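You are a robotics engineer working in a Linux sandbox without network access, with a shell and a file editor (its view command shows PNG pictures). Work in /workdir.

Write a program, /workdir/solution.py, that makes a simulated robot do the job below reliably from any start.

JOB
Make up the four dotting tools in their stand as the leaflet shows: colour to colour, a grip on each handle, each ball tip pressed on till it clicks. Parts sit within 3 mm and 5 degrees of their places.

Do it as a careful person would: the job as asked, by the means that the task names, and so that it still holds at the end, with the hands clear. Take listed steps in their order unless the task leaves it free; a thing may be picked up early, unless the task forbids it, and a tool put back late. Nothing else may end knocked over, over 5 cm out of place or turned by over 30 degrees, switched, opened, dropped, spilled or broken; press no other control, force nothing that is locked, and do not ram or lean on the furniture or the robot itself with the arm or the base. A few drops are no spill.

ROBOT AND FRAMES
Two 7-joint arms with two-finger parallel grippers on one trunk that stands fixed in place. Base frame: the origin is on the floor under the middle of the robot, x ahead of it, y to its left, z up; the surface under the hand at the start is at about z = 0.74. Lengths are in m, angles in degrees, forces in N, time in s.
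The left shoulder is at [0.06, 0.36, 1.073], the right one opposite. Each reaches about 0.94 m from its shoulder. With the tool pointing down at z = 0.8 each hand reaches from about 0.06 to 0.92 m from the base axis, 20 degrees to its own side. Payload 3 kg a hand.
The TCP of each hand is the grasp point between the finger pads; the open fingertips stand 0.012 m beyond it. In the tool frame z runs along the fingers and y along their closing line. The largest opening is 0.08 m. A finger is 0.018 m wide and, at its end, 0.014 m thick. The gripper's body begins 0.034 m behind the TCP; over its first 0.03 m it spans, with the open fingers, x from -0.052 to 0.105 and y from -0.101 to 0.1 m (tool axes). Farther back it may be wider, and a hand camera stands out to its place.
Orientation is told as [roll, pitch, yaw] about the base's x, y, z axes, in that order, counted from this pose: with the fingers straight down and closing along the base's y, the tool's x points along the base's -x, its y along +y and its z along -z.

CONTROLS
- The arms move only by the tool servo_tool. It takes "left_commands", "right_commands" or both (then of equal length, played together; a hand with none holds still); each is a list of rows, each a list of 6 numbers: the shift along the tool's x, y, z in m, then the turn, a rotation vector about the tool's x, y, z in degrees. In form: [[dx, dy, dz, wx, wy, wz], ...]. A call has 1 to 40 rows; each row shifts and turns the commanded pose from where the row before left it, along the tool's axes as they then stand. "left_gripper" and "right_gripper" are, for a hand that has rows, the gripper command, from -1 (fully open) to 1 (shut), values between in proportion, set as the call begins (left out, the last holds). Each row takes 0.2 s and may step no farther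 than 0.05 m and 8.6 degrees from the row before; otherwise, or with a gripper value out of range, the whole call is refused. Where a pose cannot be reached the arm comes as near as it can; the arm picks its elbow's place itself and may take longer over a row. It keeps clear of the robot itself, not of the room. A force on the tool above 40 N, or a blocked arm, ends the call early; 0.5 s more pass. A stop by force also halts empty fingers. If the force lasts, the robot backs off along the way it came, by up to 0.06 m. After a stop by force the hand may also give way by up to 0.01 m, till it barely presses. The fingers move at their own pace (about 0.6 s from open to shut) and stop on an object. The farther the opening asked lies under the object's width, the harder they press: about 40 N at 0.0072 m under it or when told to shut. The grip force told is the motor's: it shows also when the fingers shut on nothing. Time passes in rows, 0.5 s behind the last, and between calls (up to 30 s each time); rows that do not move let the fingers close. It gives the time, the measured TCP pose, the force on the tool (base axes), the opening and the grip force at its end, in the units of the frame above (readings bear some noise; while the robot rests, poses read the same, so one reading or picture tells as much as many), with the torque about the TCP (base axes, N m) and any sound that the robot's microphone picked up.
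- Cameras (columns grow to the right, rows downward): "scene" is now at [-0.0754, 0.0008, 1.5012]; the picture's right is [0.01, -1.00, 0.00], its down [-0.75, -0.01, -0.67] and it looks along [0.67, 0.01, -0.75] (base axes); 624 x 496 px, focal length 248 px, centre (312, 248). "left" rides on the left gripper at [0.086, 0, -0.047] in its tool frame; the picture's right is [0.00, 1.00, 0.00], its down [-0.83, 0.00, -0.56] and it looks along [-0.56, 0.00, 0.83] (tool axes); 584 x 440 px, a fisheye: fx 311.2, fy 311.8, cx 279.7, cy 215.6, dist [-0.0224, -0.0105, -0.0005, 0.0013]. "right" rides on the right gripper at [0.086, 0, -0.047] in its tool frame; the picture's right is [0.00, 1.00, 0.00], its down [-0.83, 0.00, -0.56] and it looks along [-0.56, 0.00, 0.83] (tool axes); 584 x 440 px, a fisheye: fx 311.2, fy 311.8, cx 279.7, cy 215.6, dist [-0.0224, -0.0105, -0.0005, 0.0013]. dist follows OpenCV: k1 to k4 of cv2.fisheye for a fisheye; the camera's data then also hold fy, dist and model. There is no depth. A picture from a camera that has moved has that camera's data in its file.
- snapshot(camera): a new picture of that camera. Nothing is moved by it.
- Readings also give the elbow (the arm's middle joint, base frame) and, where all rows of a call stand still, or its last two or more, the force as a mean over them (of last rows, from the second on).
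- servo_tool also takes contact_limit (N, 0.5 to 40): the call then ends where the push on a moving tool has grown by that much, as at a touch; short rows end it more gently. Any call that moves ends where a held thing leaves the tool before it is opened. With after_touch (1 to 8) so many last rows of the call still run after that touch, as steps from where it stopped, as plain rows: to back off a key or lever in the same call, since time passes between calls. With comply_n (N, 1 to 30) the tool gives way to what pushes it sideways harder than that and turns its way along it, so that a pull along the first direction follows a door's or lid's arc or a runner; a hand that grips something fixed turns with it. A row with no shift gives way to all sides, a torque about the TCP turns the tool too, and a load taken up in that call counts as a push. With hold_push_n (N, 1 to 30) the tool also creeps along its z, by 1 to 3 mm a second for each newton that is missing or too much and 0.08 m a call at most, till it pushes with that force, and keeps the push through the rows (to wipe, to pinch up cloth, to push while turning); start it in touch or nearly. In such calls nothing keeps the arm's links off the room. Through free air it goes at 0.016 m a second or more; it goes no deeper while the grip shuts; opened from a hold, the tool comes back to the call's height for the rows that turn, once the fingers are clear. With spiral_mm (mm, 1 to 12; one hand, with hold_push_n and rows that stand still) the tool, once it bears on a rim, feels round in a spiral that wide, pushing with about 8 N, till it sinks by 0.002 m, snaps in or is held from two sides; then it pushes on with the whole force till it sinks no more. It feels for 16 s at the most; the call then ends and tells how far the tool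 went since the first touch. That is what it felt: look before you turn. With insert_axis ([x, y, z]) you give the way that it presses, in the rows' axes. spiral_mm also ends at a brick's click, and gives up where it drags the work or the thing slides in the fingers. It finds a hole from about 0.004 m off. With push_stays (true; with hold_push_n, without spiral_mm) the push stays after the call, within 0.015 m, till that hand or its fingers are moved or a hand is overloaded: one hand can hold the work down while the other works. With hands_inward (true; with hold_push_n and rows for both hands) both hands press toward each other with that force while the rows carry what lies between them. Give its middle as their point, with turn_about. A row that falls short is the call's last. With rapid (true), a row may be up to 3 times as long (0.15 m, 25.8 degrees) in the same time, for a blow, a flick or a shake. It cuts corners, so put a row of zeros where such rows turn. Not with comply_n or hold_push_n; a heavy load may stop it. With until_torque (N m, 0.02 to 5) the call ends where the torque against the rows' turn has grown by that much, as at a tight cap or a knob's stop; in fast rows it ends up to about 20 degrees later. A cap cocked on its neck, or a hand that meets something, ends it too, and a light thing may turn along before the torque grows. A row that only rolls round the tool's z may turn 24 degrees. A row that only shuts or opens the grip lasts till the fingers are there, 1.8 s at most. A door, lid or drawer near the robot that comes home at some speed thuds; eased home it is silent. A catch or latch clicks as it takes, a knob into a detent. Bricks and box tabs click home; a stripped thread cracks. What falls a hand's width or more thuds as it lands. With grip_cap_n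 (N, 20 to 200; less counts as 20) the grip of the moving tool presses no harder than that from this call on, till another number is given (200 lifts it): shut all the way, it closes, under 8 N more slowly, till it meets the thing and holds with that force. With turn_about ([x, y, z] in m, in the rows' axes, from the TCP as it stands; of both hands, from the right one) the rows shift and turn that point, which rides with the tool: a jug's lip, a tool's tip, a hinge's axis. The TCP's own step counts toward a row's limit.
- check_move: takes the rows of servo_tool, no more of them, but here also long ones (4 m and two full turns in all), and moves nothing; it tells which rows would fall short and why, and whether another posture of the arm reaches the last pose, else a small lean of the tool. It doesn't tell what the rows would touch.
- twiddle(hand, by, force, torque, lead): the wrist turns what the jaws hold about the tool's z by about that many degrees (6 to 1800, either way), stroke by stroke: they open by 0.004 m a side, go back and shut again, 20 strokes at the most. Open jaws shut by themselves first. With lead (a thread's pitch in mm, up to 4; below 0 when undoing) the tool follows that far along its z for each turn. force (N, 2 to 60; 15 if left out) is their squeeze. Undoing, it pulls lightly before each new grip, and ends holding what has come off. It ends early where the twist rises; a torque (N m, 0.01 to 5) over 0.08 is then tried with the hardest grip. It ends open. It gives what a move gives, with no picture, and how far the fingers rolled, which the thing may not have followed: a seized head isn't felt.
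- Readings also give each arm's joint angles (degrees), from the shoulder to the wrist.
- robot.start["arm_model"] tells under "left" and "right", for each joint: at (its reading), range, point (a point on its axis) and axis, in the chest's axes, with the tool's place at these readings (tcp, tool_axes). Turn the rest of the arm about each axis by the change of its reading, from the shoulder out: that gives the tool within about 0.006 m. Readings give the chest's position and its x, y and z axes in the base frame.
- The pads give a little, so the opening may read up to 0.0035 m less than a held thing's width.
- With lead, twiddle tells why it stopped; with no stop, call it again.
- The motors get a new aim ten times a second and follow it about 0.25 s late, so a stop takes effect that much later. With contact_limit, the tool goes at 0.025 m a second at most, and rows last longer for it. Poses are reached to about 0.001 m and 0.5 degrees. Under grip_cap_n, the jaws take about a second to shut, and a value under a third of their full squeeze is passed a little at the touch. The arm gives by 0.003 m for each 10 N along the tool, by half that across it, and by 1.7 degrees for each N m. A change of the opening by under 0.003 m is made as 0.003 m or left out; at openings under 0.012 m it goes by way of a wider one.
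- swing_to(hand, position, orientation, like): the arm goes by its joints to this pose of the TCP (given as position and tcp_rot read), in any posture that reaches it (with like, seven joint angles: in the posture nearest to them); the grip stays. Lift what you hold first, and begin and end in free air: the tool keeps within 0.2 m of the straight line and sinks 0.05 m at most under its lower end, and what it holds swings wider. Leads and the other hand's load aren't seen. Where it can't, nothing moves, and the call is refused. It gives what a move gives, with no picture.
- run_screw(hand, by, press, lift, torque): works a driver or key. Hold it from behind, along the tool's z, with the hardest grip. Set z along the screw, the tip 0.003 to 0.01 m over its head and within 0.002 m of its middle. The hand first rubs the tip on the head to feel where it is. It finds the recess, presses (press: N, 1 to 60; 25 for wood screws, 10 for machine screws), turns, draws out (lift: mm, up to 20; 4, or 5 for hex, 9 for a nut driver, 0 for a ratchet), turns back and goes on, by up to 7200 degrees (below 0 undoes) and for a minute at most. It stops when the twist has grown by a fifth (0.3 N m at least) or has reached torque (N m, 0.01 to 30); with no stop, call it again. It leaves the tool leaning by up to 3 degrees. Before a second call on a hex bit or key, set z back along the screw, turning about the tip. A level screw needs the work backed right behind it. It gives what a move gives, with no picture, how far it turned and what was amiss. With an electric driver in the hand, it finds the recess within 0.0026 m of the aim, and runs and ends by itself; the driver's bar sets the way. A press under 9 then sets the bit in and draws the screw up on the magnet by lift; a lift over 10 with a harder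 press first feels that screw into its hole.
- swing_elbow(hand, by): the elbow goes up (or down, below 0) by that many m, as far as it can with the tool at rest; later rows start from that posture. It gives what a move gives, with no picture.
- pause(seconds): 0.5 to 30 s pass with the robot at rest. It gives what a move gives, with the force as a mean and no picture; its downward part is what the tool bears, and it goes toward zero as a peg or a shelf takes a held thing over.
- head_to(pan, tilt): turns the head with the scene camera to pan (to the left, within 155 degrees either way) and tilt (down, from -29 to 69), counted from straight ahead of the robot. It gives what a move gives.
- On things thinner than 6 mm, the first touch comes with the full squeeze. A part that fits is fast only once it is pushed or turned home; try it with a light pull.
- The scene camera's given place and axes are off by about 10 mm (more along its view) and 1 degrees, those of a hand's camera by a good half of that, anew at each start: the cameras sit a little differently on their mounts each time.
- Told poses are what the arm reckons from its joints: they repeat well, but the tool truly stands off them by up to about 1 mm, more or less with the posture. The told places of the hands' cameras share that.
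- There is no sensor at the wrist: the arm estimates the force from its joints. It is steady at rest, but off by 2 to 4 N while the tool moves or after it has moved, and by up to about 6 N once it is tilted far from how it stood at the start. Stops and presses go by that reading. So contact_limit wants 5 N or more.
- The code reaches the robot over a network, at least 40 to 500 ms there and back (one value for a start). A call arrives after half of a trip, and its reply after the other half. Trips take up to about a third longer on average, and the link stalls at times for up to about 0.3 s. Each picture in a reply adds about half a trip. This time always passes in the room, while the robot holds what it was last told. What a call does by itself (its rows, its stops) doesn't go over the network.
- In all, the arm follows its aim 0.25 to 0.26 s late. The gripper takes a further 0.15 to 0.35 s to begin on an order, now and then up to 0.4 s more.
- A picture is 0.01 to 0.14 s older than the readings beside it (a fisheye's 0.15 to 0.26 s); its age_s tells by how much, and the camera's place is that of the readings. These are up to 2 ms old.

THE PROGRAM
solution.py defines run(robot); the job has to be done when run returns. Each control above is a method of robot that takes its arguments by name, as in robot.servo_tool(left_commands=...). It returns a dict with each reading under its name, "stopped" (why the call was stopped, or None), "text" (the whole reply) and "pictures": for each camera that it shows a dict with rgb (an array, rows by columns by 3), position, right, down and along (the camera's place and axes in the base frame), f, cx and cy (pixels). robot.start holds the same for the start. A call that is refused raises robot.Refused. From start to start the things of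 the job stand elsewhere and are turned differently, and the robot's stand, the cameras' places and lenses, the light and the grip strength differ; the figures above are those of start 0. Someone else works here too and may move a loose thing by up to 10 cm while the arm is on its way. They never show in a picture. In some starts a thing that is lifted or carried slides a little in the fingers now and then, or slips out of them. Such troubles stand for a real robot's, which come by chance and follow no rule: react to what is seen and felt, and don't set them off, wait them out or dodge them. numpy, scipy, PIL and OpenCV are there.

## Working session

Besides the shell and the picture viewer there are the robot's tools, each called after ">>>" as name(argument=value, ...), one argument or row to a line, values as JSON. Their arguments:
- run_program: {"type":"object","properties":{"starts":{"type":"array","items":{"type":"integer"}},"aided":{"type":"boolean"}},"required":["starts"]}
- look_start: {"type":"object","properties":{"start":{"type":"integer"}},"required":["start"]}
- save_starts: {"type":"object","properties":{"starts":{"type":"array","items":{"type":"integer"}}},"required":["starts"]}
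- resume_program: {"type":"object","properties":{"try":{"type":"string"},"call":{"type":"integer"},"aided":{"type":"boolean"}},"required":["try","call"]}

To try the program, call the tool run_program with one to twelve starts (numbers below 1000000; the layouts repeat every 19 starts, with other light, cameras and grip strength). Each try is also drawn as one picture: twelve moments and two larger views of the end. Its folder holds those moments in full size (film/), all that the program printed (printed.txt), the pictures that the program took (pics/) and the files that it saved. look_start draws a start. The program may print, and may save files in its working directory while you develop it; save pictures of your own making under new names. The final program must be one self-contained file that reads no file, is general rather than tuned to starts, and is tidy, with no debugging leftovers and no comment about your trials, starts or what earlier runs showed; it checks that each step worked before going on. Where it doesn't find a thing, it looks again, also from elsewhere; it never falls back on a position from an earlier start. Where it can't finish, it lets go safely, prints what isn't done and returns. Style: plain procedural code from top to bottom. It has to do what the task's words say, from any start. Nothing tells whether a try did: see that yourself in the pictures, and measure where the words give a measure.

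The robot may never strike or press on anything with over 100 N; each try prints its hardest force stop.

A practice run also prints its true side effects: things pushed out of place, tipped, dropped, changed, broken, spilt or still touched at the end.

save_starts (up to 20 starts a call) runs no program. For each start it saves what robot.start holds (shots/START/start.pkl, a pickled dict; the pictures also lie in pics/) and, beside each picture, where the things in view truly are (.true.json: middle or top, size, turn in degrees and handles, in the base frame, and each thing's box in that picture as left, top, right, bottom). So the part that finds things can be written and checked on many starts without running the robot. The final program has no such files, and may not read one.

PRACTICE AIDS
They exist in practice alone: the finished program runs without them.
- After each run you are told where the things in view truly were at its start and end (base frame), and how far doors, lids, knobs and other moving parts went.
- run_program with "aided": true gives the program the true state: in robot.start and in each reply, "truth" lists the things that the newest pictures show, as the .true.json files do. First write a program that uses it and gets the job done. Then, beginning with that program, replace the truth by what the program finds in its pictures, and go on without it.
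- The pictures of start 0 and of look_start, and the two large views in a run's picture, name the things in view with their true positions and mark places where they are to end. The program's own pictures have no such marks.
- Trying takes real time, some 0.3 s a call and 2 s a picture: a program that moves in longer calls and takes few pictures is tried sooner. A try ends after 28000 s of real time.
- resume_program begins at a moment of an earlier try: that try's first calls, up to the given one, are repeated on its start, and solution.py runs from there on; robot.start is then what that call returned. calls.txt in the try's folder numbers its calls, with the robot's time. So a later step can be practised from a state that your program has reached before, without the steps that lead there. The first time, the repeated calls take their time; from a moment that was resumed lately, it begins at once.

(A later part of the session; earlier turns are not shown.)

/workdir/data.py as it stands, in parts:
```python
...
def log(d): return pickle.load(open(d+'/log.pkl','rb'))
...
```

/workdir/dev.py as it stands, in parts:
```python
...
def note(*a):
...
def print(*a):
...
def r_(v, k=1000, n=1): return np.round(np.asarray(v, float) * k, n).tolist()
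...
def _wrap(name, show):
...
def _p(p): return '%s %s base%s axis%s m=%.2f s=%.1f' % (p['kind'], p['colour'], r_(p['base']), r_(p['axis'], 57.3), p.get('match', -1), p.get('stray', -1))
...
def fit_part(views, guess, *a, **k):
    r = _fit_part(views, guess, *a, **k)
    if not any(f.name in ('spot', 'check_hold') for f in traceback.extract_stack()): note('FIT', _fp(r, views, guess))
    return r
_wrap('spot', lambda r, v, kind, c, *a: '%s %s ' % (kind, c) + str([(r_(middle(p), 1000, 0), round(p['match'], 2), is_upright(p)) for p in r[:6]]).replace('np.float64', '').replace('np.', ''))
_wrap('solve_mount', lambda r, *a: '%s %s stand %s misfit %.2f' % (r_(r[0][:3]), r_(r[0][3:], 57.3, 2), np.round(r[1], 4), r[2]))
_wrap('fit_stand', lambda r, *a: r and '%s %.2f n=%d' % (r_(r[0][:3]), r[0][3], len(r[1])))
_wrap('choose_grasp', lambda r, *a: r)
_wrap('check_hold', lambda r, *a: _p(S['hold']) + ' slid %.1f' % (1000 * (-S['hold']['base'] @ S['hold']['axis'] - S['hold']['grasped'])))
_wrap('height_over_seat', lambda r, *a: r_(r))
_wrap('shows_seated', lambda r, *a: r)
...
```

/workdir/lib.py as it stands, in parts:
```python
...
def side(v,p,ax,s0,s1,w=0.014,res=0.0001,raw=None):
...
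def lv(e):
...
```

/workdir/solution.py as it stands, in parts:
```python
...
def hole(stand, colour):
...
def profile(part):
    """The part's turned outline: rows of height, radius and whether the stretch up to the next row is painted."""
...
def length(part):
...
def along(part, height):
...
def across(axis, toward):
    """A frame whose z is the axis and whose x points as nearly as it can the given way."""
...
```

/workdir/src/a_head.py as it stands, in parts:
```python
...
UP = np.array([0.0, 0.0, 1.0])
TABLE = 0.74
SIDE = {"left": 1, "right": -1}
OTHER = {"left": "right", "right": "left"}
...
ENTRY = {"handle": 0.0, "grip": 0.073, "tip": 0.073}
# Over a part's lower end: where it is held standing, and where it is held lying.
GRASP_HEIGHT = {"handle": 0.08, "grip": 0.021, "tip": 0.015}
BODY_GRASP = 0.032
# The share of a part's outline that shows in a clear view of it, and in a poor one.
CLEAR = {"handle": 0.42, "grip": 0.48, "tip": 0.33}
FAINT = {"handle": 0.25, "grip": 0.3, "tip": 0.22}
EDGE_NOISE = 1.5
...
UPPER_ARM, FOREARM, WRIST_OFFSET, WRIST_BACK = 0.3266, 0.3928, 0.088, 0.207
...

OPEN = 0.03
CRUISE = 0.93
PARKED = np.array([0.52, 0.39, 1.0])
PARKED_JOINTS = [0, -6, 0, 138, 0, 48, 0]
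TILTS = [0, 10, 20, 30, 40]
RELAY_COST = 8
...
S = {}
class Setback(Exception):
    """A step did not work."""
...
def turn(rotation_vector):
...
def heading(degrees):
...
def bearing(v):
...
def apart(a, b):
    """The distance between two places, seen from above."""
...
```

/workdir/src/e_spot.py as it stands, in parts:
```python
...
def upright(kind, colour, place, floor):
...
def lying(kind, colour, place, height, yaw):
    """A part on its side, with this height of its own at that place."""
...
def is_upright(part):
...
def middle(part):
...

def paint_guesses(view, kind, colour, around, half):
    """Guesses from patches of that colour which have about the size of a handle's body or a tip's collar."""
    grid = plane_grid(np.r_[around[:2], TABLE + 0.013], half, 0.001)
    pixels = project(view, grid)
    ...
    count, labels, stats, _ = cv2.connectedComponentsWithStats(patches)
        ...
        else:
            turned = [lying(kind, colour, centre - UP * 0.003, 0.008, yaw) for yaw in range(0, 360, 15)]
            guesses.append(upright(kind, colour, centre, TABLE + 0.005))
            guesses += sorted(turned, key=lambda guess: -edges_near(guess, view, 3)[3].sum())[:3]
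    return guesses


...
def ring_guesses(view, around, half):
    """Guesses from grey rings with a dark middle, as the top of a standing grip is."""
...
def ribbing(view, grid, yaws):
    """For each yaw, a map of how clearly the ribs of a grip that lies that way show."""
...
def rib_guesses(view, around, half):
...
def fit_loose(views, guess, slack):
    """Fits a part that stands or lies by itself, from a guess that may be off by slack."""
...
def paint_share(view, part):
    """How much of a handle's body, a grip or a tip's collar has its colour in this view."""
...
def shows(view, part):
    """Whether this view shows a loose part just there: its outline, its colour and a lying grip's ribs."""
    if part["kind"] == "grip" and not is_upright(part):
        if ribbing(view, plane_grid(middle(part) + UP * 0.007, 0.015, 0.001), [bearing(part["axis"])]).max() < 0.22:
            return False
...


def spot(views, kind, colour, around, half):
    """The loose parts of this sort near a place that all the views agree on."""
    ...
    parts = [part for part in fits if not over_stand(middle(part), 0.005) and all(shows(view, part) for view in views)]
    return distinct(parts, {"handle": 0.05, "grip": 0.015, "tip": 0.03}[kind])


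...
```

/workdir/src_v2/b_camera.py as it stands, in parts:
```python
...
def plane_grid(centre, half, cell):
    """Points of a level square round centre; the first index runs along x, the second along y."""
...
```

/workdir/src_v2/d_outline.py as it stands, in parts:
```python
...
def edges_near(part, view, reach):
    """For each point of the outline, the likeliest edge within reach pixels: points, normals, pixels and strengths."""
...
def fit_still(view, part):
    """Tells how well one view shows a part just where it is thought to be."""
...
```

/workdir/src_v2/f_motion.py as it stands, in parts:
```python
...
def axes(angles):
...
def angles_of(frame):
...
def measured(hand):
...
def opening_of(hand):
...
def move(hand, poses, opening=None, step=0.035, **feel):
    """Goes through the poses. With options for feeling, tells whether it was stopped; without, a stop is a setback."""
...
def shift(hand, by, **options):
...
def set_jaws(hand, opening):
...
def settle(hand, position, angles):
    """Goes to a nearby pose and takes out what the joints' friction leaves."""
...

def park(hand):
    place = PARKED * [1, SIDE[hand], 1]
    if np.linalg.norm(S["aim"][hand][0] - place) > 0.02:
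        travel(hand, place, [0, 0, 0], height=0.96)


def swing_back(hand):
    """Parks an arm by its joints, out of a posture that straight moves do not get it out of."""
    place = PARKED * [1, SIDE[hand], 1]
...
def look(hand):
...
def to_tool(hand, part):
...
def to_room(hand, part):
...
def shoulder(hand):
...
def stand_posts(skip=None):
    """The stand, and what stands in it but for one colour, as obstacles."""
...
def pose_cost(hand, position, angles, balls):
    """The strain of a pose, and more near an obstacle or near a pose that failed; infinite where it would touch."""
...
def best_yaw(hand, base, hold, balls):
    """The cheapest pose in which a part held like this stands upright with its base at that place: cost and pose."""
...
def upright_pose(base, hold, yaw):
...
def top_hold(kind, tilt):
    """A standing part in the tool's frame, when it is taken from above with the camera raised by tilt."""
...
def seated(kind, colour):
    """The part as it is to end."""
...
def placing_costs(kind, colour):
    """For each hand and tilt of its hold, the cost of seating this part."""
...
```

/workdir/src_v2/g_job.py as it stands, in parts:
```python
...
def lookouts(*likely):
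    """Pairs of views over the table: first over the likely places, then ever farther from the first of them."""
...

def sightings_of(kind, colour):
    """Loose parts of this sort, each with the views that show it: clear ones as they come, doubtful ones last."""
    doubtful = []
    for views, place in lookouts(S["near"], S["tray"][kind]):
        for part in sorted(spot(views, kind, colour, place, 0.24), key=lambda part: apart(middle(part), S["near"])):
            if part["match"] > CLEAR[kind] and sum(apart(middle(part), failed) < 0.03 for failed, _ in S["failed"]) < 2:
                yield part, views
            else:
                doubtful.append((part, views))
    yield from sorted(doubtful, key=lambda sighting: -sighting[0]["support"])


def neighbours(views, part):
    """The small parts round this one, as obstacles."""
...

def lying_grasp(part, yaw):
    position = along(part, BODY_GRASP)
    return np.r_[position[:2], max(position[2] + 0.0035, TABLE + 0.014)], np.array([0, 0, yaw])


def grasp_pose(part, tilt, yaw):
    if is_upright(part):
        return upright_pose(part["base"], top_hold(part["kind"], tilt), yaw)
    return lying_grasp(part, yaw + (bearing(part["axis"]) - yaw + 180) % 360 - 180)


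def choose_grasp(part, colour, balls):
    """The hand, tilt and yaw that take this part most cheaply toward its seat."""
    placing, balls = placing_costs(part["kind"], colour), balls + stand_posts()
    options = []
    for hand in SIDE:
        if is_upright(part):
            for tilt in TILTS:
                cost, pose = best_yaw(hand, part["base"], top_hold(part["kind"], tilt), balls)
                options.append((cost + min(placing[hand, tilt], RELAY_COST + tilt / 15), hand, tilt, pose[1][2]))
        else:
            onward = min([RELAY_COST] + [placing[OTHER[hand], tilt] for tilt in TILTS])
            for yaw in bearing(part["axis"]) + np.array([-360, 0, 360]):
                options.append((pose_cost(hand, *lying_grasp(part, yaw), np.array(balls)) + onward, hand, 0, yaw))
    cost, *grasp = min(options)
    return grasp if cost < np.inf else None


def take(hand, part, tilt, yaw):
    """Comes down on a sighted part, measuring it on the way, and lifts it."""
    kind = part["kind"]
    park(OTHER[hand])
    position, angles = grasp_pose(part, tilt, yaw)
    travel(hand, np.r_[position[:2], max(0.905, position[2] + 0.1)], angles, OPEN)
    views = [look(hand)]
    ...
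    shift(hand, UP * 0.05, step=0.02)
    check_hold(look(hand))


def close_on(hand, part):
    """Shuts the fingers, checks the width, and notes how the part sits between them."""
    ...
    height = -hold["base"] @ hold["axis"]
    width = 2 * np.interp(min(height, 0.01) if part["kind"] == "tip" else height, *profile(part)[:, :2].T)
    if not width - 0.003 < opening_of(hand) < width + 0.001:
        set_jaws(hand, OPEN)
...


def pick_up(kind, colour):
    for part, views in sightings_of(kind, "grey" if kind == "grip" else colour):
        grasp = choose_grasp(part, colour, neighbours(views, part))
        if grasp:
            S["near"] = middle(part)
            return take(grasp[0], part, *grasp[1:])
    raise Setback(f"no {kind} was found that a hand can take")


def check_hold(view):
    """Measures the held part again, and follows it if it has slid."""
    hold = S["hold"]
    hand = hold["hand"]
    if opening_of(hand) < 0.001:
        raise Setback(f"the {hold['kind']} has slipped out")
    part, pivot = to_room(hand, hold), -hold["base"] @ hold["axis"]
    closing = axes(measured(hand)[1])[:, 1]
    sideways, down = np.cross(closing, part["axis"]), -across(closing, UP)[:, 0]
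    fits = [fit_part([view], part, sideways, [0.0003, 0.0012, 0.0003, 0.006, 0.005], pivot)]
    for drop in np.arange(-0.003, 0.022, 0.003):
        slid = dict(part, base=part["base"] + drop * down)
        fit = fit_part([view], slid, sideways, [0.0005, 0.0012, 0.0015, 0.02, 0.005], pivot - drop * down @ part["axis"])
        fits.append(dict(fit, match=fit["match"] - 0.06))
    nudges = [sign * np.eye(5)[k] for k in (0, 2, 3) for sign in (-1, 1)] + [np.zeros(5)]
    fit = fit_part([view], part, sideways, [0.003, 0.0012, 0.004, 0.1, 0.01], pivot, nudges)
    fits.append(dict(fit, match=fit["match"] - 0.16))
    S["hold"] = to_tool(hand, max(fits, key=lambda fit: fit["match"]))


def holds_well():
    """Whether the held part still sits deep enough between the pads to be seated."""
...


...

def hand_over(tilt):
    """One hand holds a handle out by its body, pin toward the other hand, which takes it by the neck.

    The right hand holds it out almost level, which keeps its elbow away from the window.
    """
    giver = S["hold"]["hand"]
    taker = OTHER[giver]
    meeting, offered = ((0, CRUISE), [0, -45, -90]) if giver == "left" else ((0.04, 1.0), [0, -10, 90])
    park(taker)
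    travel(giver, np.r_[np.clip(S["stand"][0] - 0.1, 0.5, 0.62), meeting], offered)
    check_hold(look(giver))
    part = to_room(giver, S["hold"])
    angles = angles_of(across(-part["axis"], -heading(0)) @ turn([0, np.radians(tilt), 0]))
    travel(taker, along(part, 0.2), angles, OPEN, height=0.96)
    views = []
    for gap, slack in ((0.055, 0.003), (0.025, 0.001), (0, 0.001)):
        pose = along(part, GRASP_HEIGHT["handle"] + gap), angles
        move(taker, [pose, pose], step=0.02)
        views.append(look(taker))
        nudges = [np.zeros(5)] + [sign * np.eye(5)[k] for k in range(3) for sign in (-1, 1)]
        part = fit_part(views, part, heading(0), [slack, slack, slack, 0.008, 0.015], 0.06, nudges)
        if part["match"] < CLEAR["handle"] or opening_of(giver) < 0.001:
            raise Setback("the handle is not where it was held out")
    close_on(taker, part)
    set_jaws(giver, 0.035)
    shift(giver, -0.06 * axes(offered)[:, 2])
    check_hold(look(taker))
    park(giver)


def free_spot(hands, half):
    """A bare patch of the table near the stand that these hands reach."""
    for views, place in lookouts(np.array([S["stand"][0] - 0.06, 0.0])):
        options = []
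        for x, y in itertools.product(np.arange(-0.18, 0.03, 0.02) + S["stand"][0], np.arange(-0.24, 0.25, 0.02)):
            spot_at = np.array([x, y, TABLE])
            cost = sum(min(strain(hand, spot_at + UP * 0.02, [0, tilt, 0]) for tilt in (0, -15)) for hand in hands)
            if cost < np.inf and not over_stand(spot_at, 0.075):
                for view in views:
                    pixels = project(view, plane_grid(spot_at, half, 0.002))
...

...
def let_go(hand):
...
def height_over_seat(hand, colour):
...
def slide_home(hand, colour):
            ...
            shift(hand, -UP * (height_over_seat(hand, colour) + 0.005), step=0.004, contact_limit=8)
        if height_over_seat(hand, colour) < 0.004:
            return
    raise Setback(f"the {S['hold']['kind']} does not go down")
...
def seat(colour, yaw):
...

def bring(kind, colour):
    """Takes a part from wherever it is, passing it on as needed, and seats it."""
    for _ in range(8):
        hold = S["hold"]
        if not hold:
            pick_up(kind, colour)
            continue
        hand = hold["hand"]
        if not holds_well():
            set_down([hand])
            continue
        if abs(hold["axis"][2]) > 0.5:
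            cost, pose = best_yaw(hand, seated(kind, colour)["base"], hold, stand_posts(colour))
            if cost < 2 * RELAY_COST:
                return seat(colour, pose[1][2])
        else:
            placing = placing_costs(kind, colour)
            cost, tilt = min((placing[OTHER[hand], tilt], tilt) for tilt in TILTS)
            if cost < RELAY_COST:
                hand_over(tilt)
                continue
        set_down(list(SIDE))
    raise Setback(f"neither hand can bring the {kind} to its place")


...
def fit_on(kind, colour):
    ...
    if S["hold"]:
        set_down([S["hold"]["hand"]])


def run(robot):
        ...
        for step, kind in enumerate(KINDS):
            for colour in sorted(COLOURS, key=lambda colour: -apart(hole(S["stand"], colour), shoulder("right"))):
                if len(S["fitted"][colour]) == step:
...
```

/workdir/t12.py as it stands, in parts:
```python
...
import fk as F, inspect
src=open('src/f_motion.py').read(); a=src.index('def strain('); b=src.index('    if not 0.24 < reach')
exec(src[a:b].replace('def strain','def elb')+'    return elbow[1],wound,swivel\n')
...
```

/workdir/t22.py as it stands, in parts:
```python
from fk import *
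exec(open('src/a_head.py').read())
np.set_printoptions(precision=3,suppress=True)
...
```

View /workdir/pics/a.png

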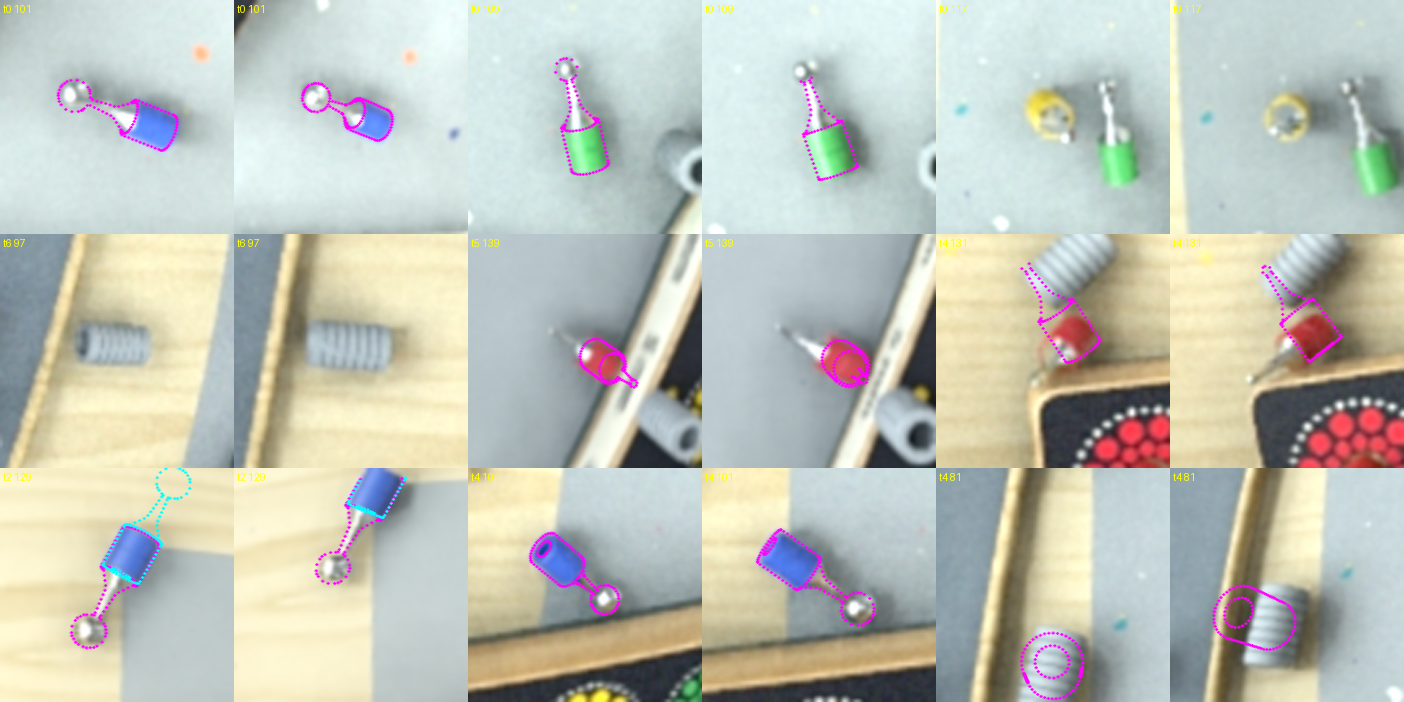

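```bash
cd /workdir; cat > t26.py <<'E'
from lib import *
import sys
for spec in sys.argv[1:]:
    d,i,x,y=spec.split(',');L=log(glob.glob('runs/'+d)[0]);i=int(i);e=L[i];print(spec)
    k,c,q=e['drop'];S['stand']=e['stand'];V=[lv(e),lv(L[i+1])];at=np.array([float(x),float(y),0.755])
    c='grey' if k=='grip' else c
    for v in V:
        G=ring_guesses(v,q,.24)+rib_guesses(v,q,.24) if k=='grip' else paint_guesses(v,k,c,q,.24)
        for g in G:
            if apart(middle(g),at)<0.03:
                f=fit_loose([v],g,.003);f2=fit_loose(V,f,.003)
                print(' guess up%d %.0f'%(is_upright(g),bearing(g['axis'])),np.round(middle(g)*1000),'one m%.2f s%.0f'%(f['match'],f['support']),np.round(middle(f)*1000),'two m%.2f s%.0f'%(f2['match'],f2['support']),np.round(middle(f2)*1000),'%.0f'%bearing(f2['axis']),[(round(fit_still(w,f2),2),round(float(paint_share(w,f2)),2),round(float(ribbing(w, plane_grid(middle(f2) + UP * 0.007, 0.015, 0.001), [bearing(f2["axis"])]).max()),2)) for w in V])
E
python3 t26.py 014_start0,117,0.593,-0.088 014_start6,97,0.575,-0.238 014_start5,139,0.654,0.005 | sed 's/np.float64//g'
```

```text
014_start0,117,0.593,-0.088
 guess up1 0 [587. -93. 764.] one m0.39 s15 [591. -90. 766.] two m0.27 s5 [591. -90. 766.] -122 [((0.4), 0.88, 0.13), ((0.15), 0.1, 0.11)]
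 guess up0 120 [582. -83. 750.] one m0.29 s4 [583. -80. 753.] two m0.22 s-6 [585. -79. 753.] 114 [((0.31), 0.28, 0.14), ((0.11), 0.02, 0.26)]
 guess up0 60 [593. -83. 750.] one m0.23 s-2 [596. -80. 754.] two m0.19 s-11 [594. -80. 756.] 68 [((0.23), 0.11, 0.14), ((0.15), 0.04, 0.19)]
 guess up0 45 [595. -85. 750.] one m0.20 s-5 [598. -83. 754.] two m0.14 s-19 [597. -82. 755.] 53 [((0.19), 0.13, 0.09), ((0.07), 0.01, 0.15)]
014_start6,97,0.575,-0.238
 guess up0 84 [ 574. -240.  752.] one m0.69 s46 [ 573. -240.  753.] two m0.57 s66 [ 573. -239.  750.] 87 [((0.58), 1.0, 0.19), ((0.61), 1.0, 0.44)]
014_start5,139,0.654,0.005
 guess up1 0 [658.  14. 763.] one m0.47 s25 [658.  14. 763.] two m0.45 s44 [658.  15. 761.] 142 [((0.47), 0.66, 0.11), ((0.46), 0.88, 0.14)]
 guess up0 45 [665.  22. 750.] one m0.40 s14 [665.  22. 750.] two m0.44 s38 [665.  25. 747.] 59 [((0.43), 0.88, 0.1), ((0.47), 0.93, 0.15)]
 guess up0 135 [651.  22. 750.] one m0.44 s19 [649.  23. 752.] two m0.33 s15 [650.  23. 754.] 138 [((0.37), 0.74, 0.1), ((0.29), 0.88, 0.14)]
 guess up0 -15 [668.  12. 750.] one m0.46 s20 [670.  12. 753.] two m0.37 s23 [670.  13. 752.] -20 [((0.44), 0.75, 0.19), ((0.32), 0.72, 0.2)]
 guess up1 0 [657.  15. 763.] one m0.47 s22 [657.  15. 763.] two m0.45 s43 [658.  15. 761.] 160 [((0.47), 0.67, 0.12), ((0.46), 0.89, 0.13)]
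 guess up0 60 [663.  24. 750.] one m0.52 s26 [663.  25. 749.] two m0.49 s48 [663.  26. 747.] 67 [((0.44), 0.89, 0.12), ((0.54), 0.94, 0.22)]
 guess up0 75 [660.  25. 750.] one m0.52 s27 [662.  26. 750.] two m0.49 s48 [663.  26. 748.] 67 [((0.45), 0.89, 0.13), ((0.54), 0.95, 0.22)]
 guess up0 45 [665.  22. 750.] one m0.39 s14 [664.  24. 750.] two m0.45 s40 [665.  25. 748.] 60 [((0.41), 0.87, 0.09), ((0.49), 0.93, 0.16)]
```

```bash
cd /workdir; cat > t27.py <<'E'
from lib import *
import sys
for spec in sys.argv[1:]:
    d,i,x,y=spec.split(',');L=log(glob.glob('runs/'+d)[0]);i=int(i);e=L[i];print(spec)
    k,c,q=e['drop'];S['stand']=e['stand'];V=[lv(e),lv(L[i+1])];at=np.array([float(x),float(y),0.755])
    g=[g for g in paint_guesses(V[0],k,c,q,.24) if apart(middle(g),at)<0.03 and is_upright(g)][0]
    cen=np.r_[g['base'][:2],0.75]
    for yaw in range(0,360,20):
        h=lying(k,c,cen,0.008,yaw);f=fit_loose(V,h,0.003)
        print(yaw,[round(float(edges_near(h,v,3)[3].sum())) for v in V],'m%.2f s%.0f %.0f'%(f['match'],f['support'],bearing(f['axis'])),end=' | ')
    print()
E
python3 t27.py 014_start5,139,0.654,0.005 014_start0,109,0.599,-0.061 014_start2,129,0.403,-0.134
```

```text
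014_start5,139,0.654,0.005
0 [70, 67] m0.29 s9 5 | 20 [66, 62] m0.30 s10 12 | 40 [81, 70] m0.36 s21 36 | 60 [71, 82] m0.44 s38 60 | 80 [70, 75] m0.48 s45 71 | 100 [75, 70] m0.32 s14 100 | 120 [68, 70] m0.32 s13 132 | 140 [84, 59] m0.33 s14 137 | 160 [63, 58] m0.37 s20 157 | 180 [48, 43] m0.27 s3 -179 | 200 [46, 42] m0.26 s2 -163 | 220 [64, 53] m0.39 s26 -127 | 240 [72, 75] m0.50 s48 -116 | 260 [64, 60] m0.50 s48 -115 | 280 [51, 40] m0.31 s11 -94 | 300 [41, 42] m0.23 s-3 -54 | 320 [50, 44] m0.24 s-1 -43 | 340 [72, 62] m0.39 s27 -20 | 
014_start0,109,0.599,-0.061
0 [65, 58] m0.38 s27 7 | 20 [66, 65] m0.40 s30 15 | 40 [60, 45] m0.31 s12 33 | 60 [56, 44] m0.25 s1 62 | 80 [60, 43] m0.26 s2 79 | 100 [68, 46] m0.27 s4 109 | 120 [65, 42] m0.25 s1 117 | 140 [40, 42] m0.24 s-1 141 | 160 [46, 45] m0.29 s7 173 | 180 [66, 56] m0.56 s57 -164 | 200 [82, 66] m0.60 s64 -162 | 220 [54, 40] m0.58 s62 -160 | 240 [46, 41] m0.24 s-3 -113 | 260 [48, 45] m0.24 s-2 -101 | 280 [48, 48] m0.24 s-2 -75 | 300 [45, 43] m0.23 s-3 -65 | 320 [36, 47] m0.24 s-2 -38 | 340 [55, 50] m0.28 s6 -6 | 
014_start2,129,0.403,-0.134
0 [60, 49] m0.31 s12 -5 | 20 [41, 31] m0.19 s-12 14 | 40 [40, 33] m0.18 s-14 45 | 60 [67, 43] m0.33 s16 64 | 80 [62, 42] m0.20 s-11 84 | 100 [64, 33] m0.23 s-3 105 | 120 [60, 28] m0.26 s2 129 | 140 [74, 45] m0.48 s38 150 | 160 [73, 46] m0.51 s43 155 | 180 [64, 44] m0.41 s26 162 | 200 [55, 35] m0.20 s-8 -160 | 220 [58, 32] m0.21 s-6 -135 | 240 [59, 36] m0.32 s11 -118 | 260 [49, 38] m0.28 s5 -112 | 280 [38, 33] m0.17 s-16 -79 | 300 [50, 31] m0.21 s-7 -58 | 320 [70, 49] m0.60 s68 -28 | 340 [86, 71] m0.53 s55 -22 | 
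```

```bash
cd /workdir; cat > t28.py <<'E'
import re,glob,collections
tot=collections.Counter();ev=[]
for d in sorted(glob.glob('runs/01[234]*')):
    prev=None;pic=None
    for l in open(d+'/out.txt'):
        t=float(l.split()[0])
        if 'close_on' in l and 'servo' in l: prev=(t,0.0,None);t0=t;n=0
        if ' PIC ' in l: pic=l.split()[4].split('<')[0]
        m=re.search(r'CHECK_HOLD (\w+) \w+ base\[(.*?)\] axis\[(.*?)\].*slid (\S+)',l)
        if m and prev:
            b=eval('['+m[2]+']');ax=eval('['+m[3]+']');s=float(m[4]);n+=1
            key=(pic,n if pic=='line_up' and m[1]!='handle' else 0)
            tot[key]+=1
            if abs(s-prev[1])>2.5 or (prev[2] and abs(ax[2])<20 and abs(b[2]-prev[2][2])>2.5): ev.append((d[5:],t,m[1],pic,n,round(t-t0,1),round(t-prev[0],1),round(s-prev[1],1)))
            prev=(t,s,b)
for e in ev: print(*e)
print(tot)
E
python3 t28.py
```

```text
012_start3 347.9 handle hand_over 2 49.1 29.8 1.9
012_start3 517.3 handle hand_over 2 6.7 5.2 10.4
012_start4 85.8 handle hand_over 2 7.3 5.8 7.1
012_start4 320.8 handle hand_over 2 7.3 5.8 8.0
012_start4 503.0 handle set_down 9 189.5 27.8 -0.5
012_start4 545.4 handle hand_over 2 7.4 5.9 6.7
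012_start4 727.9 handle set_down 9 189.9 27.9 0.5
012_start4 800.3 handle hand_over 2 7.4 5.9 6.8
012_start4 982.3 handle set_down 9 189.4 27.7 1.1
013_start103 352.9 grip take 1 1.3 1.3 6.4
013_start111 87.0 handle line_up 2 12.6 9.8 3.0
013_start98 122.6 handle line_up 2 12.5 10.1 5.4
013_start98 362.6 handle hand_over 1 2.5 2.5 5.2
013_start98 375.3 handle line_up 3 15.2 2.6 21.3
013_start98 392.1 handle set_down 4 32.0 16.8 -3.5
013_start99 351.9 grip take 1 1.2 1.2 11.6
014_start4 353.4 grip take 1 1.5 1.5 4.3
014_start5 186.7 handle line_up 4 55.3 40.9 5.8
Counter({('take', 0): 246, ('hand_over', 0): 209, ('line_up', 0): 166, ('line_up', 2): 104, ('line_up', 3): 104, ('set_down', 0): 18})
```

```bash
cd /workdir; python3 - <<'E'
import re
def sub(f,a,b):
    s=open(f).read(); assert s.count(a)==1,(f,a,s.count(a)); open(f,'w').write(s.replace(a,b))
f='src/a_head.py'
sub(f,'''# Over a part's lower end: where it is held standing, and where it is held lying.
GRASP_HEIGHT = {"handle": 0.08, "grip": 0.021, "tip": 0.015}
BODY_GRASP = 0.032
''','''# Where the TCP goes: on a standing part, over its lower end; on a lying one, along from that end and over its axis.
GRASP_HEIGHT = {"handle": 0.08, "grip": 0.021, "tip": 0.015}
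LYING_GRASP = {"handle": (0.032, 0.0035), "grip": (0.001, 0.005), "tip": (-0.003, 0.0065)}
''')
f='src/e_spot.py'
sub(f,'''def paint_guesses(''','''def tip_guesses(colour, collar):
    """The ways that a tip may stand or lie with its collar there."""
    return [upright("tip", colour, collar, collar[2] - 0.007)] + [lying("tip", colour, collar, 0.008, yaw) for yaw in range(0, 360, 30)]


def paint_guesses(''')
sub(f,'''            turned = [lying(kind, colour, centre - UP * 0.003, 0.008, yaw) for yaw in range(0, 360, 15)]
            guesses.append(upright(kind, colour, centre, TABLE + 0.005))
            guesses += sorted(turned, key=lambda guess: -edges_near(guess, view, 3)[3].sum())[:3]
''','''            guesses += tip_guesses(colour, centre - UP * 0.002)
''')
sub(f,'.max() < 0.22:','.max() < 0.15:')
sub(f,'{"handle": 0.05, "grip": 0.015, "tip": 0.03}[kind])','0.015 if kind == "grip" else 0.05)')
E
python3 t24.py '014*' | grep -v "^t. [0-9]* grip.*tilt90 m0.[5-7][^M]*$"
```

```text
t0 101 tip blue ['tilt92 m0.44 err[-0.6 -0.6  0.4] ang167'] [] 12s
t0 109 tip green ['tilt90 m0.60 err[-0.5 -1.8  0.4] ang179'] [] 8s
t0 117 tip yellow ['MISS tilt0 [0.593, -0.088, 0.759]'] [] 1s
t0 125 tip red ['tilt90 m0.70 err[-0.1 -1.4 -0.4] ang179'] [] 2s
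t1 105 tip blue ['tilt92 m0.60 err[ 0.8 -0.1 -0.7] ang177'] [] 5s
t1 113 tip green ['tilt90 m0.65 err[ 1.   0.6 -0.7] ang179'] [] 2s
t1 125 tip yellow ['tilt90 m0.66 err[ 0.4 -0.7  1. ] ang5'] [] 2s
t1 133 tip red ['tilt90 m0.70 err[ 0.1 -0.5  1.3] ang7'] [] 3s
t2 73 grip red ['MISS tilt0 [0.645, -0.061, 0.793]'] [] 1s
t2 81 grip yellow ['MISS tilt0 [0.645, -0.061, 0.793]'] [] 1s
t2 89 grip green ['MISS tilt0 [0.645, -0.061, 0.793]'] [] 1s
t2 97 grip blue ['tilt90 m0.60 err[-1.5 -1.6  0.6] ang7', 'MISS tilt0 [0.645, -0.061, 0.793]'] [] 1s
t2 105 tip red ['tilt90 m0.72 err[-1.2 -0.4  1.4] ang1'] [] 2s
t2 113 tip yellow ['MISS tilt0 [0.536, -0.11, 0.797]'] [] 1s
t2 121 tip green ['tilt90 m0.62 err[-1.  -0.7  0.5] ang1'] [] 3s
t2 129 tip blue ['tilt92 m0.60 err[-0.3 -1.3  0.1] ang176'] [] 4s
t4 81 grip green ['tilt90 m0.69 err[0.9 0.7 1.2] ang1', 'MISS tilt90 [0.514, -0.192, 0.749]'] [] 1s
t4 101 tip blue ['tilt92 m0.60 err[ 0.7  0.2 -0.8] ang156'] ['FALSE [ 0.8  -0.03  0.75] 0.38 up=0'] 5s
t4 111 tip green ['tilt0 m0.40 err[ 0.4 -0.3  1.1] ang0'] [] 4s
t4 121 tip yellow ['tilt0 m0.49 err[1.1 0.5 1.8] ang0'] [] 1s
t4 131 tip red ['tilt35 m0.33 err[-5.1  7.3 -2.1] ang35'] [] 5s
t5 91 grip yellow ['MISS tilt0 [0.67, 0.028, 0.793]'] [] 1s
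t5 99 grip red ['tilt90 m0.57 err[0.1 0.7 1.8] ang1', 'MISS tilt0 [0.67, 0.028, 0.793]'] [] 1s
t5 113 tip green ['MISS tilt90 [0.701, 0.056, 0.785]'] [] 0s
t5 139 tip red ['tilt90 m0.50 err[0.6 2.3 0.1] ang180'] [] 2s
t6 97 grip red ['tilt90 m0.57 err[-1.7 -1.5  1.1] ang1', 'MISS tilt90 [0.538, -0.067, 0.749]'] [] 1s
t6 105 tip blue ['MISS tilt0 [0.661, 0.043, 0.801]'] ['FALSE [0.72 0.08 0.75] 0.29 up=0'] 7s
t6 113 tip green ['tilt90 m0.69 err[-0.6 -0.7 -1. ] ang179'] [] 2s
t6 121 tip yellow ['tilt90 m0.56 err[-1.1 -0.5  0.7] ang0'] [] 2s
t6 129 tip red ['tilt0 m0.40 err[-1.2 -1.9  1.9] ang0'] [] 1s
```

```bash
cd /workdir; python3 - <<'E'
import re
def sub(f,a,b):
    s=open(f).read(); assert s.count(a)==1,(f,a,s.count(a)); open(f,'w').write(s.replace(a,b))
def subfn(f,name,new):
    s=open(f).read(); m=re.search(r'^def %s\(.*?(?=^\n\n(def |# ---)|\Z)'%name,s,re.S|re.M); assert m,name
    open(f,'w').write(s[:m.start()]+new.strip('\n')+'\n'+s[m.end():])
f='src/e_spot.py'
sub(f,'''            guesses += tip_guesses(colour, centre - UP * 0.002)
''','''            guesses += [guess for guess in tip_guesses(colour, centre - UP * 0.002) if is_upright(guess) or len(points) > 130]
''')
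sub(f,'''def paint_guesses(''','''def turned_round(part):
    return dict(part, base=along(part, length(part)), axis=-part["axis"])


def paint_guesses(''') if False else None
sub(f,'''def tip_guesses(''','''def end_for_end(part):
    return dict(part, base=along(part, length(part)), axis=-part["axis"])


def tip_guesses(''')
f='src/f_motion.py'
subfn(f,'travel','''
def raise_elbow():
    """Swings the right elbow up if it has drifted out to the window's side."""
    position, angles = S["aim"]["right"]
    outward = heading(bearing(position - WRIST_BACK * axes(angles)[:, 2] - shoulder("right")) - 90)
    if (S["reply"]["right_elbow"] - shoulder("right")) @ outward > 0.07:
        S["reply"] = S["robot"].swing_elbow(hand="right", by=0.2)


def travel(hand, position, angles, opening=None, height=CRUISE):
    """Goes up, over and down, and comes to rest there."""
    here, turned = S["aim"][hand]
    level = max(height, min(here[2], position[2]))
    if here[2] < level - 0.001:
        move(hand, [(np.r_[here[:2], level], turned)], opening)
    if hand == "right" and position[1] < min(here[1] - 0.02, -0.15):
        raise_elbow()
    move(hand, [(np.r_[position[:2], max(level, position[2])], angles), (position, angles), (position, angles)], opening)
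''')
subfn(f,'park','''
def park(hand):
    place = PARKED * [1, SIDE[hand], 1]
    if np.linalg.norm(S["aim"][hand][0] - place) > 0.02:
        travel(hand, place, [0, 0, 0], height=0.96)
    if np.abs(np.subtract(S["reply"][hand + "_joint angles"], PARKED_JOINTS)).max() > 30:
        swing_back(hand)
''')
f='src/g_job.py'
subfn(f,'sightings_of','''
def sightings_of(kind, colour):
    """Loose parts of this sort, each with the views that show it: clear ones as they come, doubtful ones last."""
    doubtful = []
    for views, place in lookouts(S["near"], S["tray"][kind]):
        for part in sorted(spot(views, kind, colour, place, 0.24), key=lambda part: apart(middle(part), S["near"])):
            tried = sum(apart(middle(part), failed) < 0.03 for failed, _ in S["failed"])
            if part["match"] > max(CLEAR[kind], 0 if is_upright(part) else CLEAR_LYING) and tried < 2:
                yield part, views
            elif abs(part["base"][1]) < WORK_AREA:
                doubtful.append((part, views))
    yield from sorted(doubtful, key=lambda sighting: -sighting[0]["support"])
''')
subfn(f,'lying_grasp','''
def lying_grasp(part, yaw):
    height, above = LYING_GRASP[part["kind"]]
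    position = along(part, height)
    return np.r_[position[:2], max(position[2] + above, TABLE + 0.0135)], np.array([0, 0, yaw])
''')
subfn(f,'grasp_pose','''
def grasp_pose(part, tilt, yaw):
    if is_upright(part):
        return upright_pose(part["base"], top_hold(part["kind"], tilt), yaw)
    return lying_grasp(part, yaw + (bearing(part["axis"]) - yaw + 90) % 180 - 90)


def cheapest_taking(hand, kind, placing):
    """The cost and tilt with which this hand best takes a part out of the other one."""
    return min((placing[hand, tilt], tilt) for tilt in (TILTS if kind == "handle" else [0]))
''')
subfn(f,'choose_grasp','''
def choose_grasp(part, colour, balls):
    """The hand, part, tilt and yaw that take this part most cheaply toward its seat.

    A lying part can be handed over only if it points away from the camera; else it has to be laid down again.
    """
    kind = part["kind"]
    placing, balls = placing_costs(kind, colour), np.array(balls + stand_posts())
    options = []
    for hand in SIDE:
        if is_upright(part):
            for tilt in TILTS:
                cost, pose = best_yaw(hand, part["base"], top_hold(kind, tilt), balls)
                options.append((cost + min(placing[hand, tilt], RELAY_COST + tilt / 15), hand, part, tilt, pose[1][2]))
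            continue
        onward = min(RELAY_COST, cheapest_taking(OTHER[hand], kind, placing)[0])
        for way, half_turns in itertools.product([part, end_for_end(part)] if kind == "grip" else [part], range(-2, 3)):
            yaw = bearing(way["axis"]) + 180 * half_turns
            cost = pose_cost(hand, *lying_grasp(way, yaw), balls)
            options.append((cost + (1.5 * RELAY_COST if half_turns % 2 else onward), hand, way, 0, yaw))
    cost, *grasp = min(options, key=lambda option: option[0])
    return grasp if cost < np.inf else None
''')
subfn(f,'take','''
def close_in(hand, part, tilt, yaw):
    """Brings the hand over a sighted part. Gives the part as it shows from there, and the views."""
    kind = part["kind"]
    park(OTHER[hand])
    position, angles = grasp_pose(part, tilt, yaw)
    travel(hand, np.r_[position[:2], max(0.905, position[2] + 0.1)], angles, OPEN)
    views = [look(hand)]
    move(hand, [(position + UP * 0.05, angles)] * 2, step=0.025)
    views.append(look(hand))
    part = fit_loose(views, part, 0.002)
    rivals = [fit_loose(views, guess, 0.003) for guess in tip_guesses(part["colour"], along(part, 0.008))] if kind == "tip" else []
    part = max([part] + [rival for rival in rivals if rival["axis"] @ part["axis"] < 0.9], key=lambda fit: fit["support"])
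    if not shows(views[-1], part) or part["stray"] > 5:
        raise Setback(f"the {kind} is no longer where it was seen")
    return part, views


def take(hand, part, tilt, yaw, views):
    """Comes down on a part, measuring it on the way, and lifts it."""
    kind = part["kind"]
    position, angles = grasp_pose(part, tilt, yaw)
    settle(hand, position + UP * 0.04, angles)
    shift(hand, position - measured(hand)[0], step=0.005, contact_limit=10)
    if measured(hand)[0][2] - position[2] > 0.003:
        raise Setback(f"the hand met something beside the {kind}")
    views.append(look(hand))
    part = fit_loose(views, part, 0.001)
    if fit_still(views[-1], part) < FAINT[kind]:
        raise Setback(f"the {kind} is not between the fingers")
    close_on(hand, part)
    shift(hand, UP * 0.05, step=0.02)
    check_hold(look(hand))
''')
sub(f,'''    width = 2 * np.interp(min(height, 0.01) if part["kind"] == "tip" else height, *profile(part)[:, :2].T)
''','''    width = 2 * np.interp(height + np.linspace(-0.009, 0.009, 19), *profile(part)[:, :2].T).max()
''')
subfn(f,'pick_up','''
def pick_up(kind, colour):
    for part, views in sightings_of(kind, "grey" if kind == "grip" else colour):
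        balls = neighbours(views, part)
        for _ in range(2):
            grasp = choose_grasp(part, colour, balls)
            if not grasp:
                break
            hand, planned, tilt, yaw = grasp
            S["near"] = middle(planned)
            part, views = close_in(hand, planned, tilt, yaw)
            if part["axis"] @ planned["axis"] > 0.9:
                return take(hand, part, tilt, yaw, views)
    raise Setback(f"no {kind} was found that a hand can take")
''')
subfn(f,'check_hold','''
def check_hold(view):
    """Measures the held part again, and follows it if it shows clearly that it has slid."""
    hold = S["hold"]
    hand = hold["hand"]
    if opening_of(hand) < 0.001:
        raise Setback(f"the {hold['kind']} has slipped out")
    part, pivot = to_room(hand, hold), -hold["base"] @ hold["axis"]
    closing = axes(measured(hand)[1])[:, 1]
    sideways, down = np.cross(closing, part["axis"]), -across(closing, UP)[:, 0]
    fits = []
    for drop in np.arange(-0.003 - max(0, pivot - hold["grasped"]), 0.022, 0.003):
        slid = dict(part, base=part["base"] + drop * down)
        fits.append((0.06, fit_part([view], slid, sideways, [0.0005, 0.0012, 0.0015, 0.02, 0.005], pivot - drop * down @ part["axis"])))
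    nudges = [sign * np.eye(5)[k] for k in (0, 2, 3) for sign in (-1, 1)] + [np.zeros(5)]
    fits.append((0.16, fit_part([view], part, sideways, [0.003, 0.0012, 0.004, 0.1, 0.01], pivot, nudges)))
    fits = [(doubt, fit) for doubt, fit in fits if fit["match"] > CLEAR[hold["kind"]]]
    fits.append((0, fit_part([view], part, sideways, [0.0003, 0.0012, 0.0003, 0.006, 0.005], pivot)))
    S["hold"] = to_tool(hand, max(fits, key=lambda option: option[1]["match"] - option[0])[1])
''')
subfn(f,'hand_over','''
def hand_over(tilt):
    """One hand holds a part out by its side, upper end toward the other hand, which takes it from that end.

    The right hand holds it out almost level, which keeps its elbow away from the window. A grip or a tip is so short
    that the hands meet fingertip to finger, with their cameras on the outside.
    """
    giver, kind = S["hold"]["hand"], S["hold"]["kind"]
    taker = OTHER[giver]
    if giver == "right":
        meeting, offered = (0.04, 1.0), [0, -10, 90]
    else:
        meeting, offered = ((0, CRUISE), [0, -45, -90]) if kind == "handle" else ((0.04, 0.99), [0, -80, -90])
    park(taker)
    travel(giver, np.r_[np.clip(S["stand"][0] - 0.1, 0.5, 0.62), meeting], offered)
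    check_hold(look(giver))
    part = to_room(giver, S["hold"])
    if kind == "handle":
        angles = angles_of(across(-part["axis"], -heading(0)) @ turn([0, np.radians(tilt), 0]))
    else:
        angles = angles_of(across(*axes(offered).T[[0, 2]]))
    views = []
    for gap, slack in ((0.055, 0.003), (0.025, 0.001), (0, 0.001)):
        clear = (measured(giver)[0] - part["base"]) @ part["axis"] + FINGER_TO_FINGER
        pose = along(part, max(GRASP_HEIGHT[kind], clear) + gap), angles
        if not views:
            travel(taker, pose[0] + 0.05 * part["axis"], angles, OPEN, height=0.96)
        move(taker, [pose, pose], step=0.02)
        views.append(look(taker))
        nudges = [np.zeros(5)] + [sign * np.eye(5)[k] for k in range(3) for sign in (-1, 1)]
        part = fit_part(views, part, heading(0), [slack, slack, slack, 0.008, 0.015], 0.6 * length(part), nudges)
        if part["match"] < 1.3 * FAINT[kind] or opening_of(giver) < 0.001:
            raise Setback(f"the {kind} is not where it was held out")
    close_on(taker, part)
    set_jaws(giver, 0.035)
    shift(giver, -0.06 * axes(offered)[:, 2])
    check_hold(look(taker))
    park(giver)
''')
sub(f,'spot_at = np','centre = np') 
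s=open(f).read().replace('spot_at','centre'); open(f,'w').write(s)
subfn(f,'set_down','''
def laying_pose(hand, taker, place):
    """The pose that lays a part held by its side there, so that the taker can get it with its camera behind it."""
    hold, balls = S["hold"], np.array(stand_posts())
    options = []
    for yaw in range(-180, 181, 15):
        frame = axes([0, 0, yaw])
        laid = dict(hold, base=place + UP * 0.007 - frame @ hold["axis"] * length(hold) / 2, axis=frame @ hold["axis"])
        pose = lying_grasp(laid, yaw)
        again = min(pose_cost(taker, *lying_grasp(laid, bearing(laid["axis"]) + turns), balls) for turns in (-360, 0, 360))
        options.append((pose_cost(hand, *pose, balls) + min(again, 100), pose))
    return min(options, key=lambda option: option[0])[1]


def set_down(taker):
    """Puts the held part on the table, where the taker can get it."""
    hand = S["hold"]["hand"]
    place = free_spot({hand, taker}, 0.065 if S["hold"]["kind"] == "handle" else 0.045)
    check_hold(look(hand))
    if held_from_above():
        position, angles = best_yaw(hand, place, S["hold"], stand_posts())[1]
    else:
        position, angles = laying_pose(hand, taker, place)
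    travel(hand, position + UP * 0.025, angles)
    shift(hand, -UP * 0.07, step=0.003, contact_limit=6)
    S["near"] = place
    let_go(hand)
''')
sub(f,'''def holds_well():''','''def held_from_above():
    return abs(S["hold"]["axis"][2]) > 0.6


def holds_well():''')
sub(f,'''        if height_over_seat(hand, colour) < 0.004:
''','''        if height_over_seat(hand, colour) < (0.012 if attempt else 0.004):
''')
subfn(f,'bring','''
def bring(kind, colour):
    """Takes a part from wherever it is, passing it on as needed, and seats it."""
    for _ in range(12):
        hold = S["hold"]
        if not hold:
            pick_up(kind, colour)
            continue
        hand = hold["hand"]
        if not holds_well():
            set_down(hand)
            continue
        if held_from_above():
            cost, pose = best_yaw(hand, seated(kind, colour)["base"], hold, stand_posts(colour))
            if cost < 2 * RELAY_COST:
                return seat(colour, pose[1][2])
        elif hold["axis"][0] < 0:
            cost, tilt = cheapest_taking(OTHER[hand], kind, placing_costs(kind, colour))
            if cost < RELAY_COST or kind != "handle":
                hand_over(tilt)
                continue
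        set_down(OTHER[hand])
    raise Setback(f"neither hand can bring the {kind} to its place")
''')
sub(f,'''        set_down([S["hold"]["hand"]])
''','''        set_down(S["hold"]["hand"])
''')
sub(f,'''key=lambda colour: -apart(hole(S["stand"], colour), shoulder("right"))):''','''key=lambda colour: -apart(hole(S["stand"], colour), shoulder("right"))) * 2:''')
f='src/a_head.py'
sub(f,'''FAINT = {''','''CLEAR_LYING = 0.42
FAINT = {''')
sub(f,'''OPEN = 0.03
''','''OPEN = 0.03
FINGER_TO_FINGER = 0.023
WORK_AREA = 0.44
''')
sub('dev.py',"_wrap('choose_grasp', lambda r, *a: r)","_wrap('choose_grasp', lambda r, *a: r and (r[0], r[2], round(float(r[3])), _p(r[1])))")
sub('dev.py',"('spot', 'check_hold')","('spot', 'check_hold', 'close_in')")
sub('dev.py',"_wrap('height_over_seat'","_wrap('close_in', lambda r, *a: _p(r[0]))\n_wrap('height_over_seat'")
E
cat > exp_slip.py <<'E'

# ---- experiment: let parts go once on their way, then carry on
_take = take
def take(hand, part, *a):
    _take(hand, part, *a)
    key = S['job']; done = S.setdefault('dropped', set())
    rng = S.setdefault('rng', np.random.default_rng(int(S['stand'][3] * 1000) % 100000))
    if key in done or rng.random() > DROP[key[0]]: return
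    done.add(key)
    p, a = S['aim'][hand]; goal = hole(S['stand'], key[1])
    u = rng.uniform(-0.5, 0.65)
    def at(u):
        if u < 0: return np.r_[p[:2], 0.93 + u / 0.5 * (0.93 - p[2])]
        return np.r_[p[:2] + u * (goal[:2] - p[:2]), 0.93]
    a2 = a + [rng.uniform(-15, 15), rng.uniform(0, 25), 0]
    if u > 0: move(hand, [(at(0), a)])
    move(hand, [(at(u), a2)])
    note('DROPPING', key, r_(at(u)))
    move(hand, [(at(u + 0.15), a2)] * 5, OPEN)
    move(hand, [S['aim'][hand]] * 4, 0.0)
    raise Setback('dropped on purpose')
def fit_on(kind, colour, _f=fit_on):
    S['job'] = kind, colour
    return _f(kind, colour)
DROP = dict(handle=0.25, grip=0.75, tip=0.75)
E
./build.sh; cat exp_slip.py >> solution.py
```

```text
built
```

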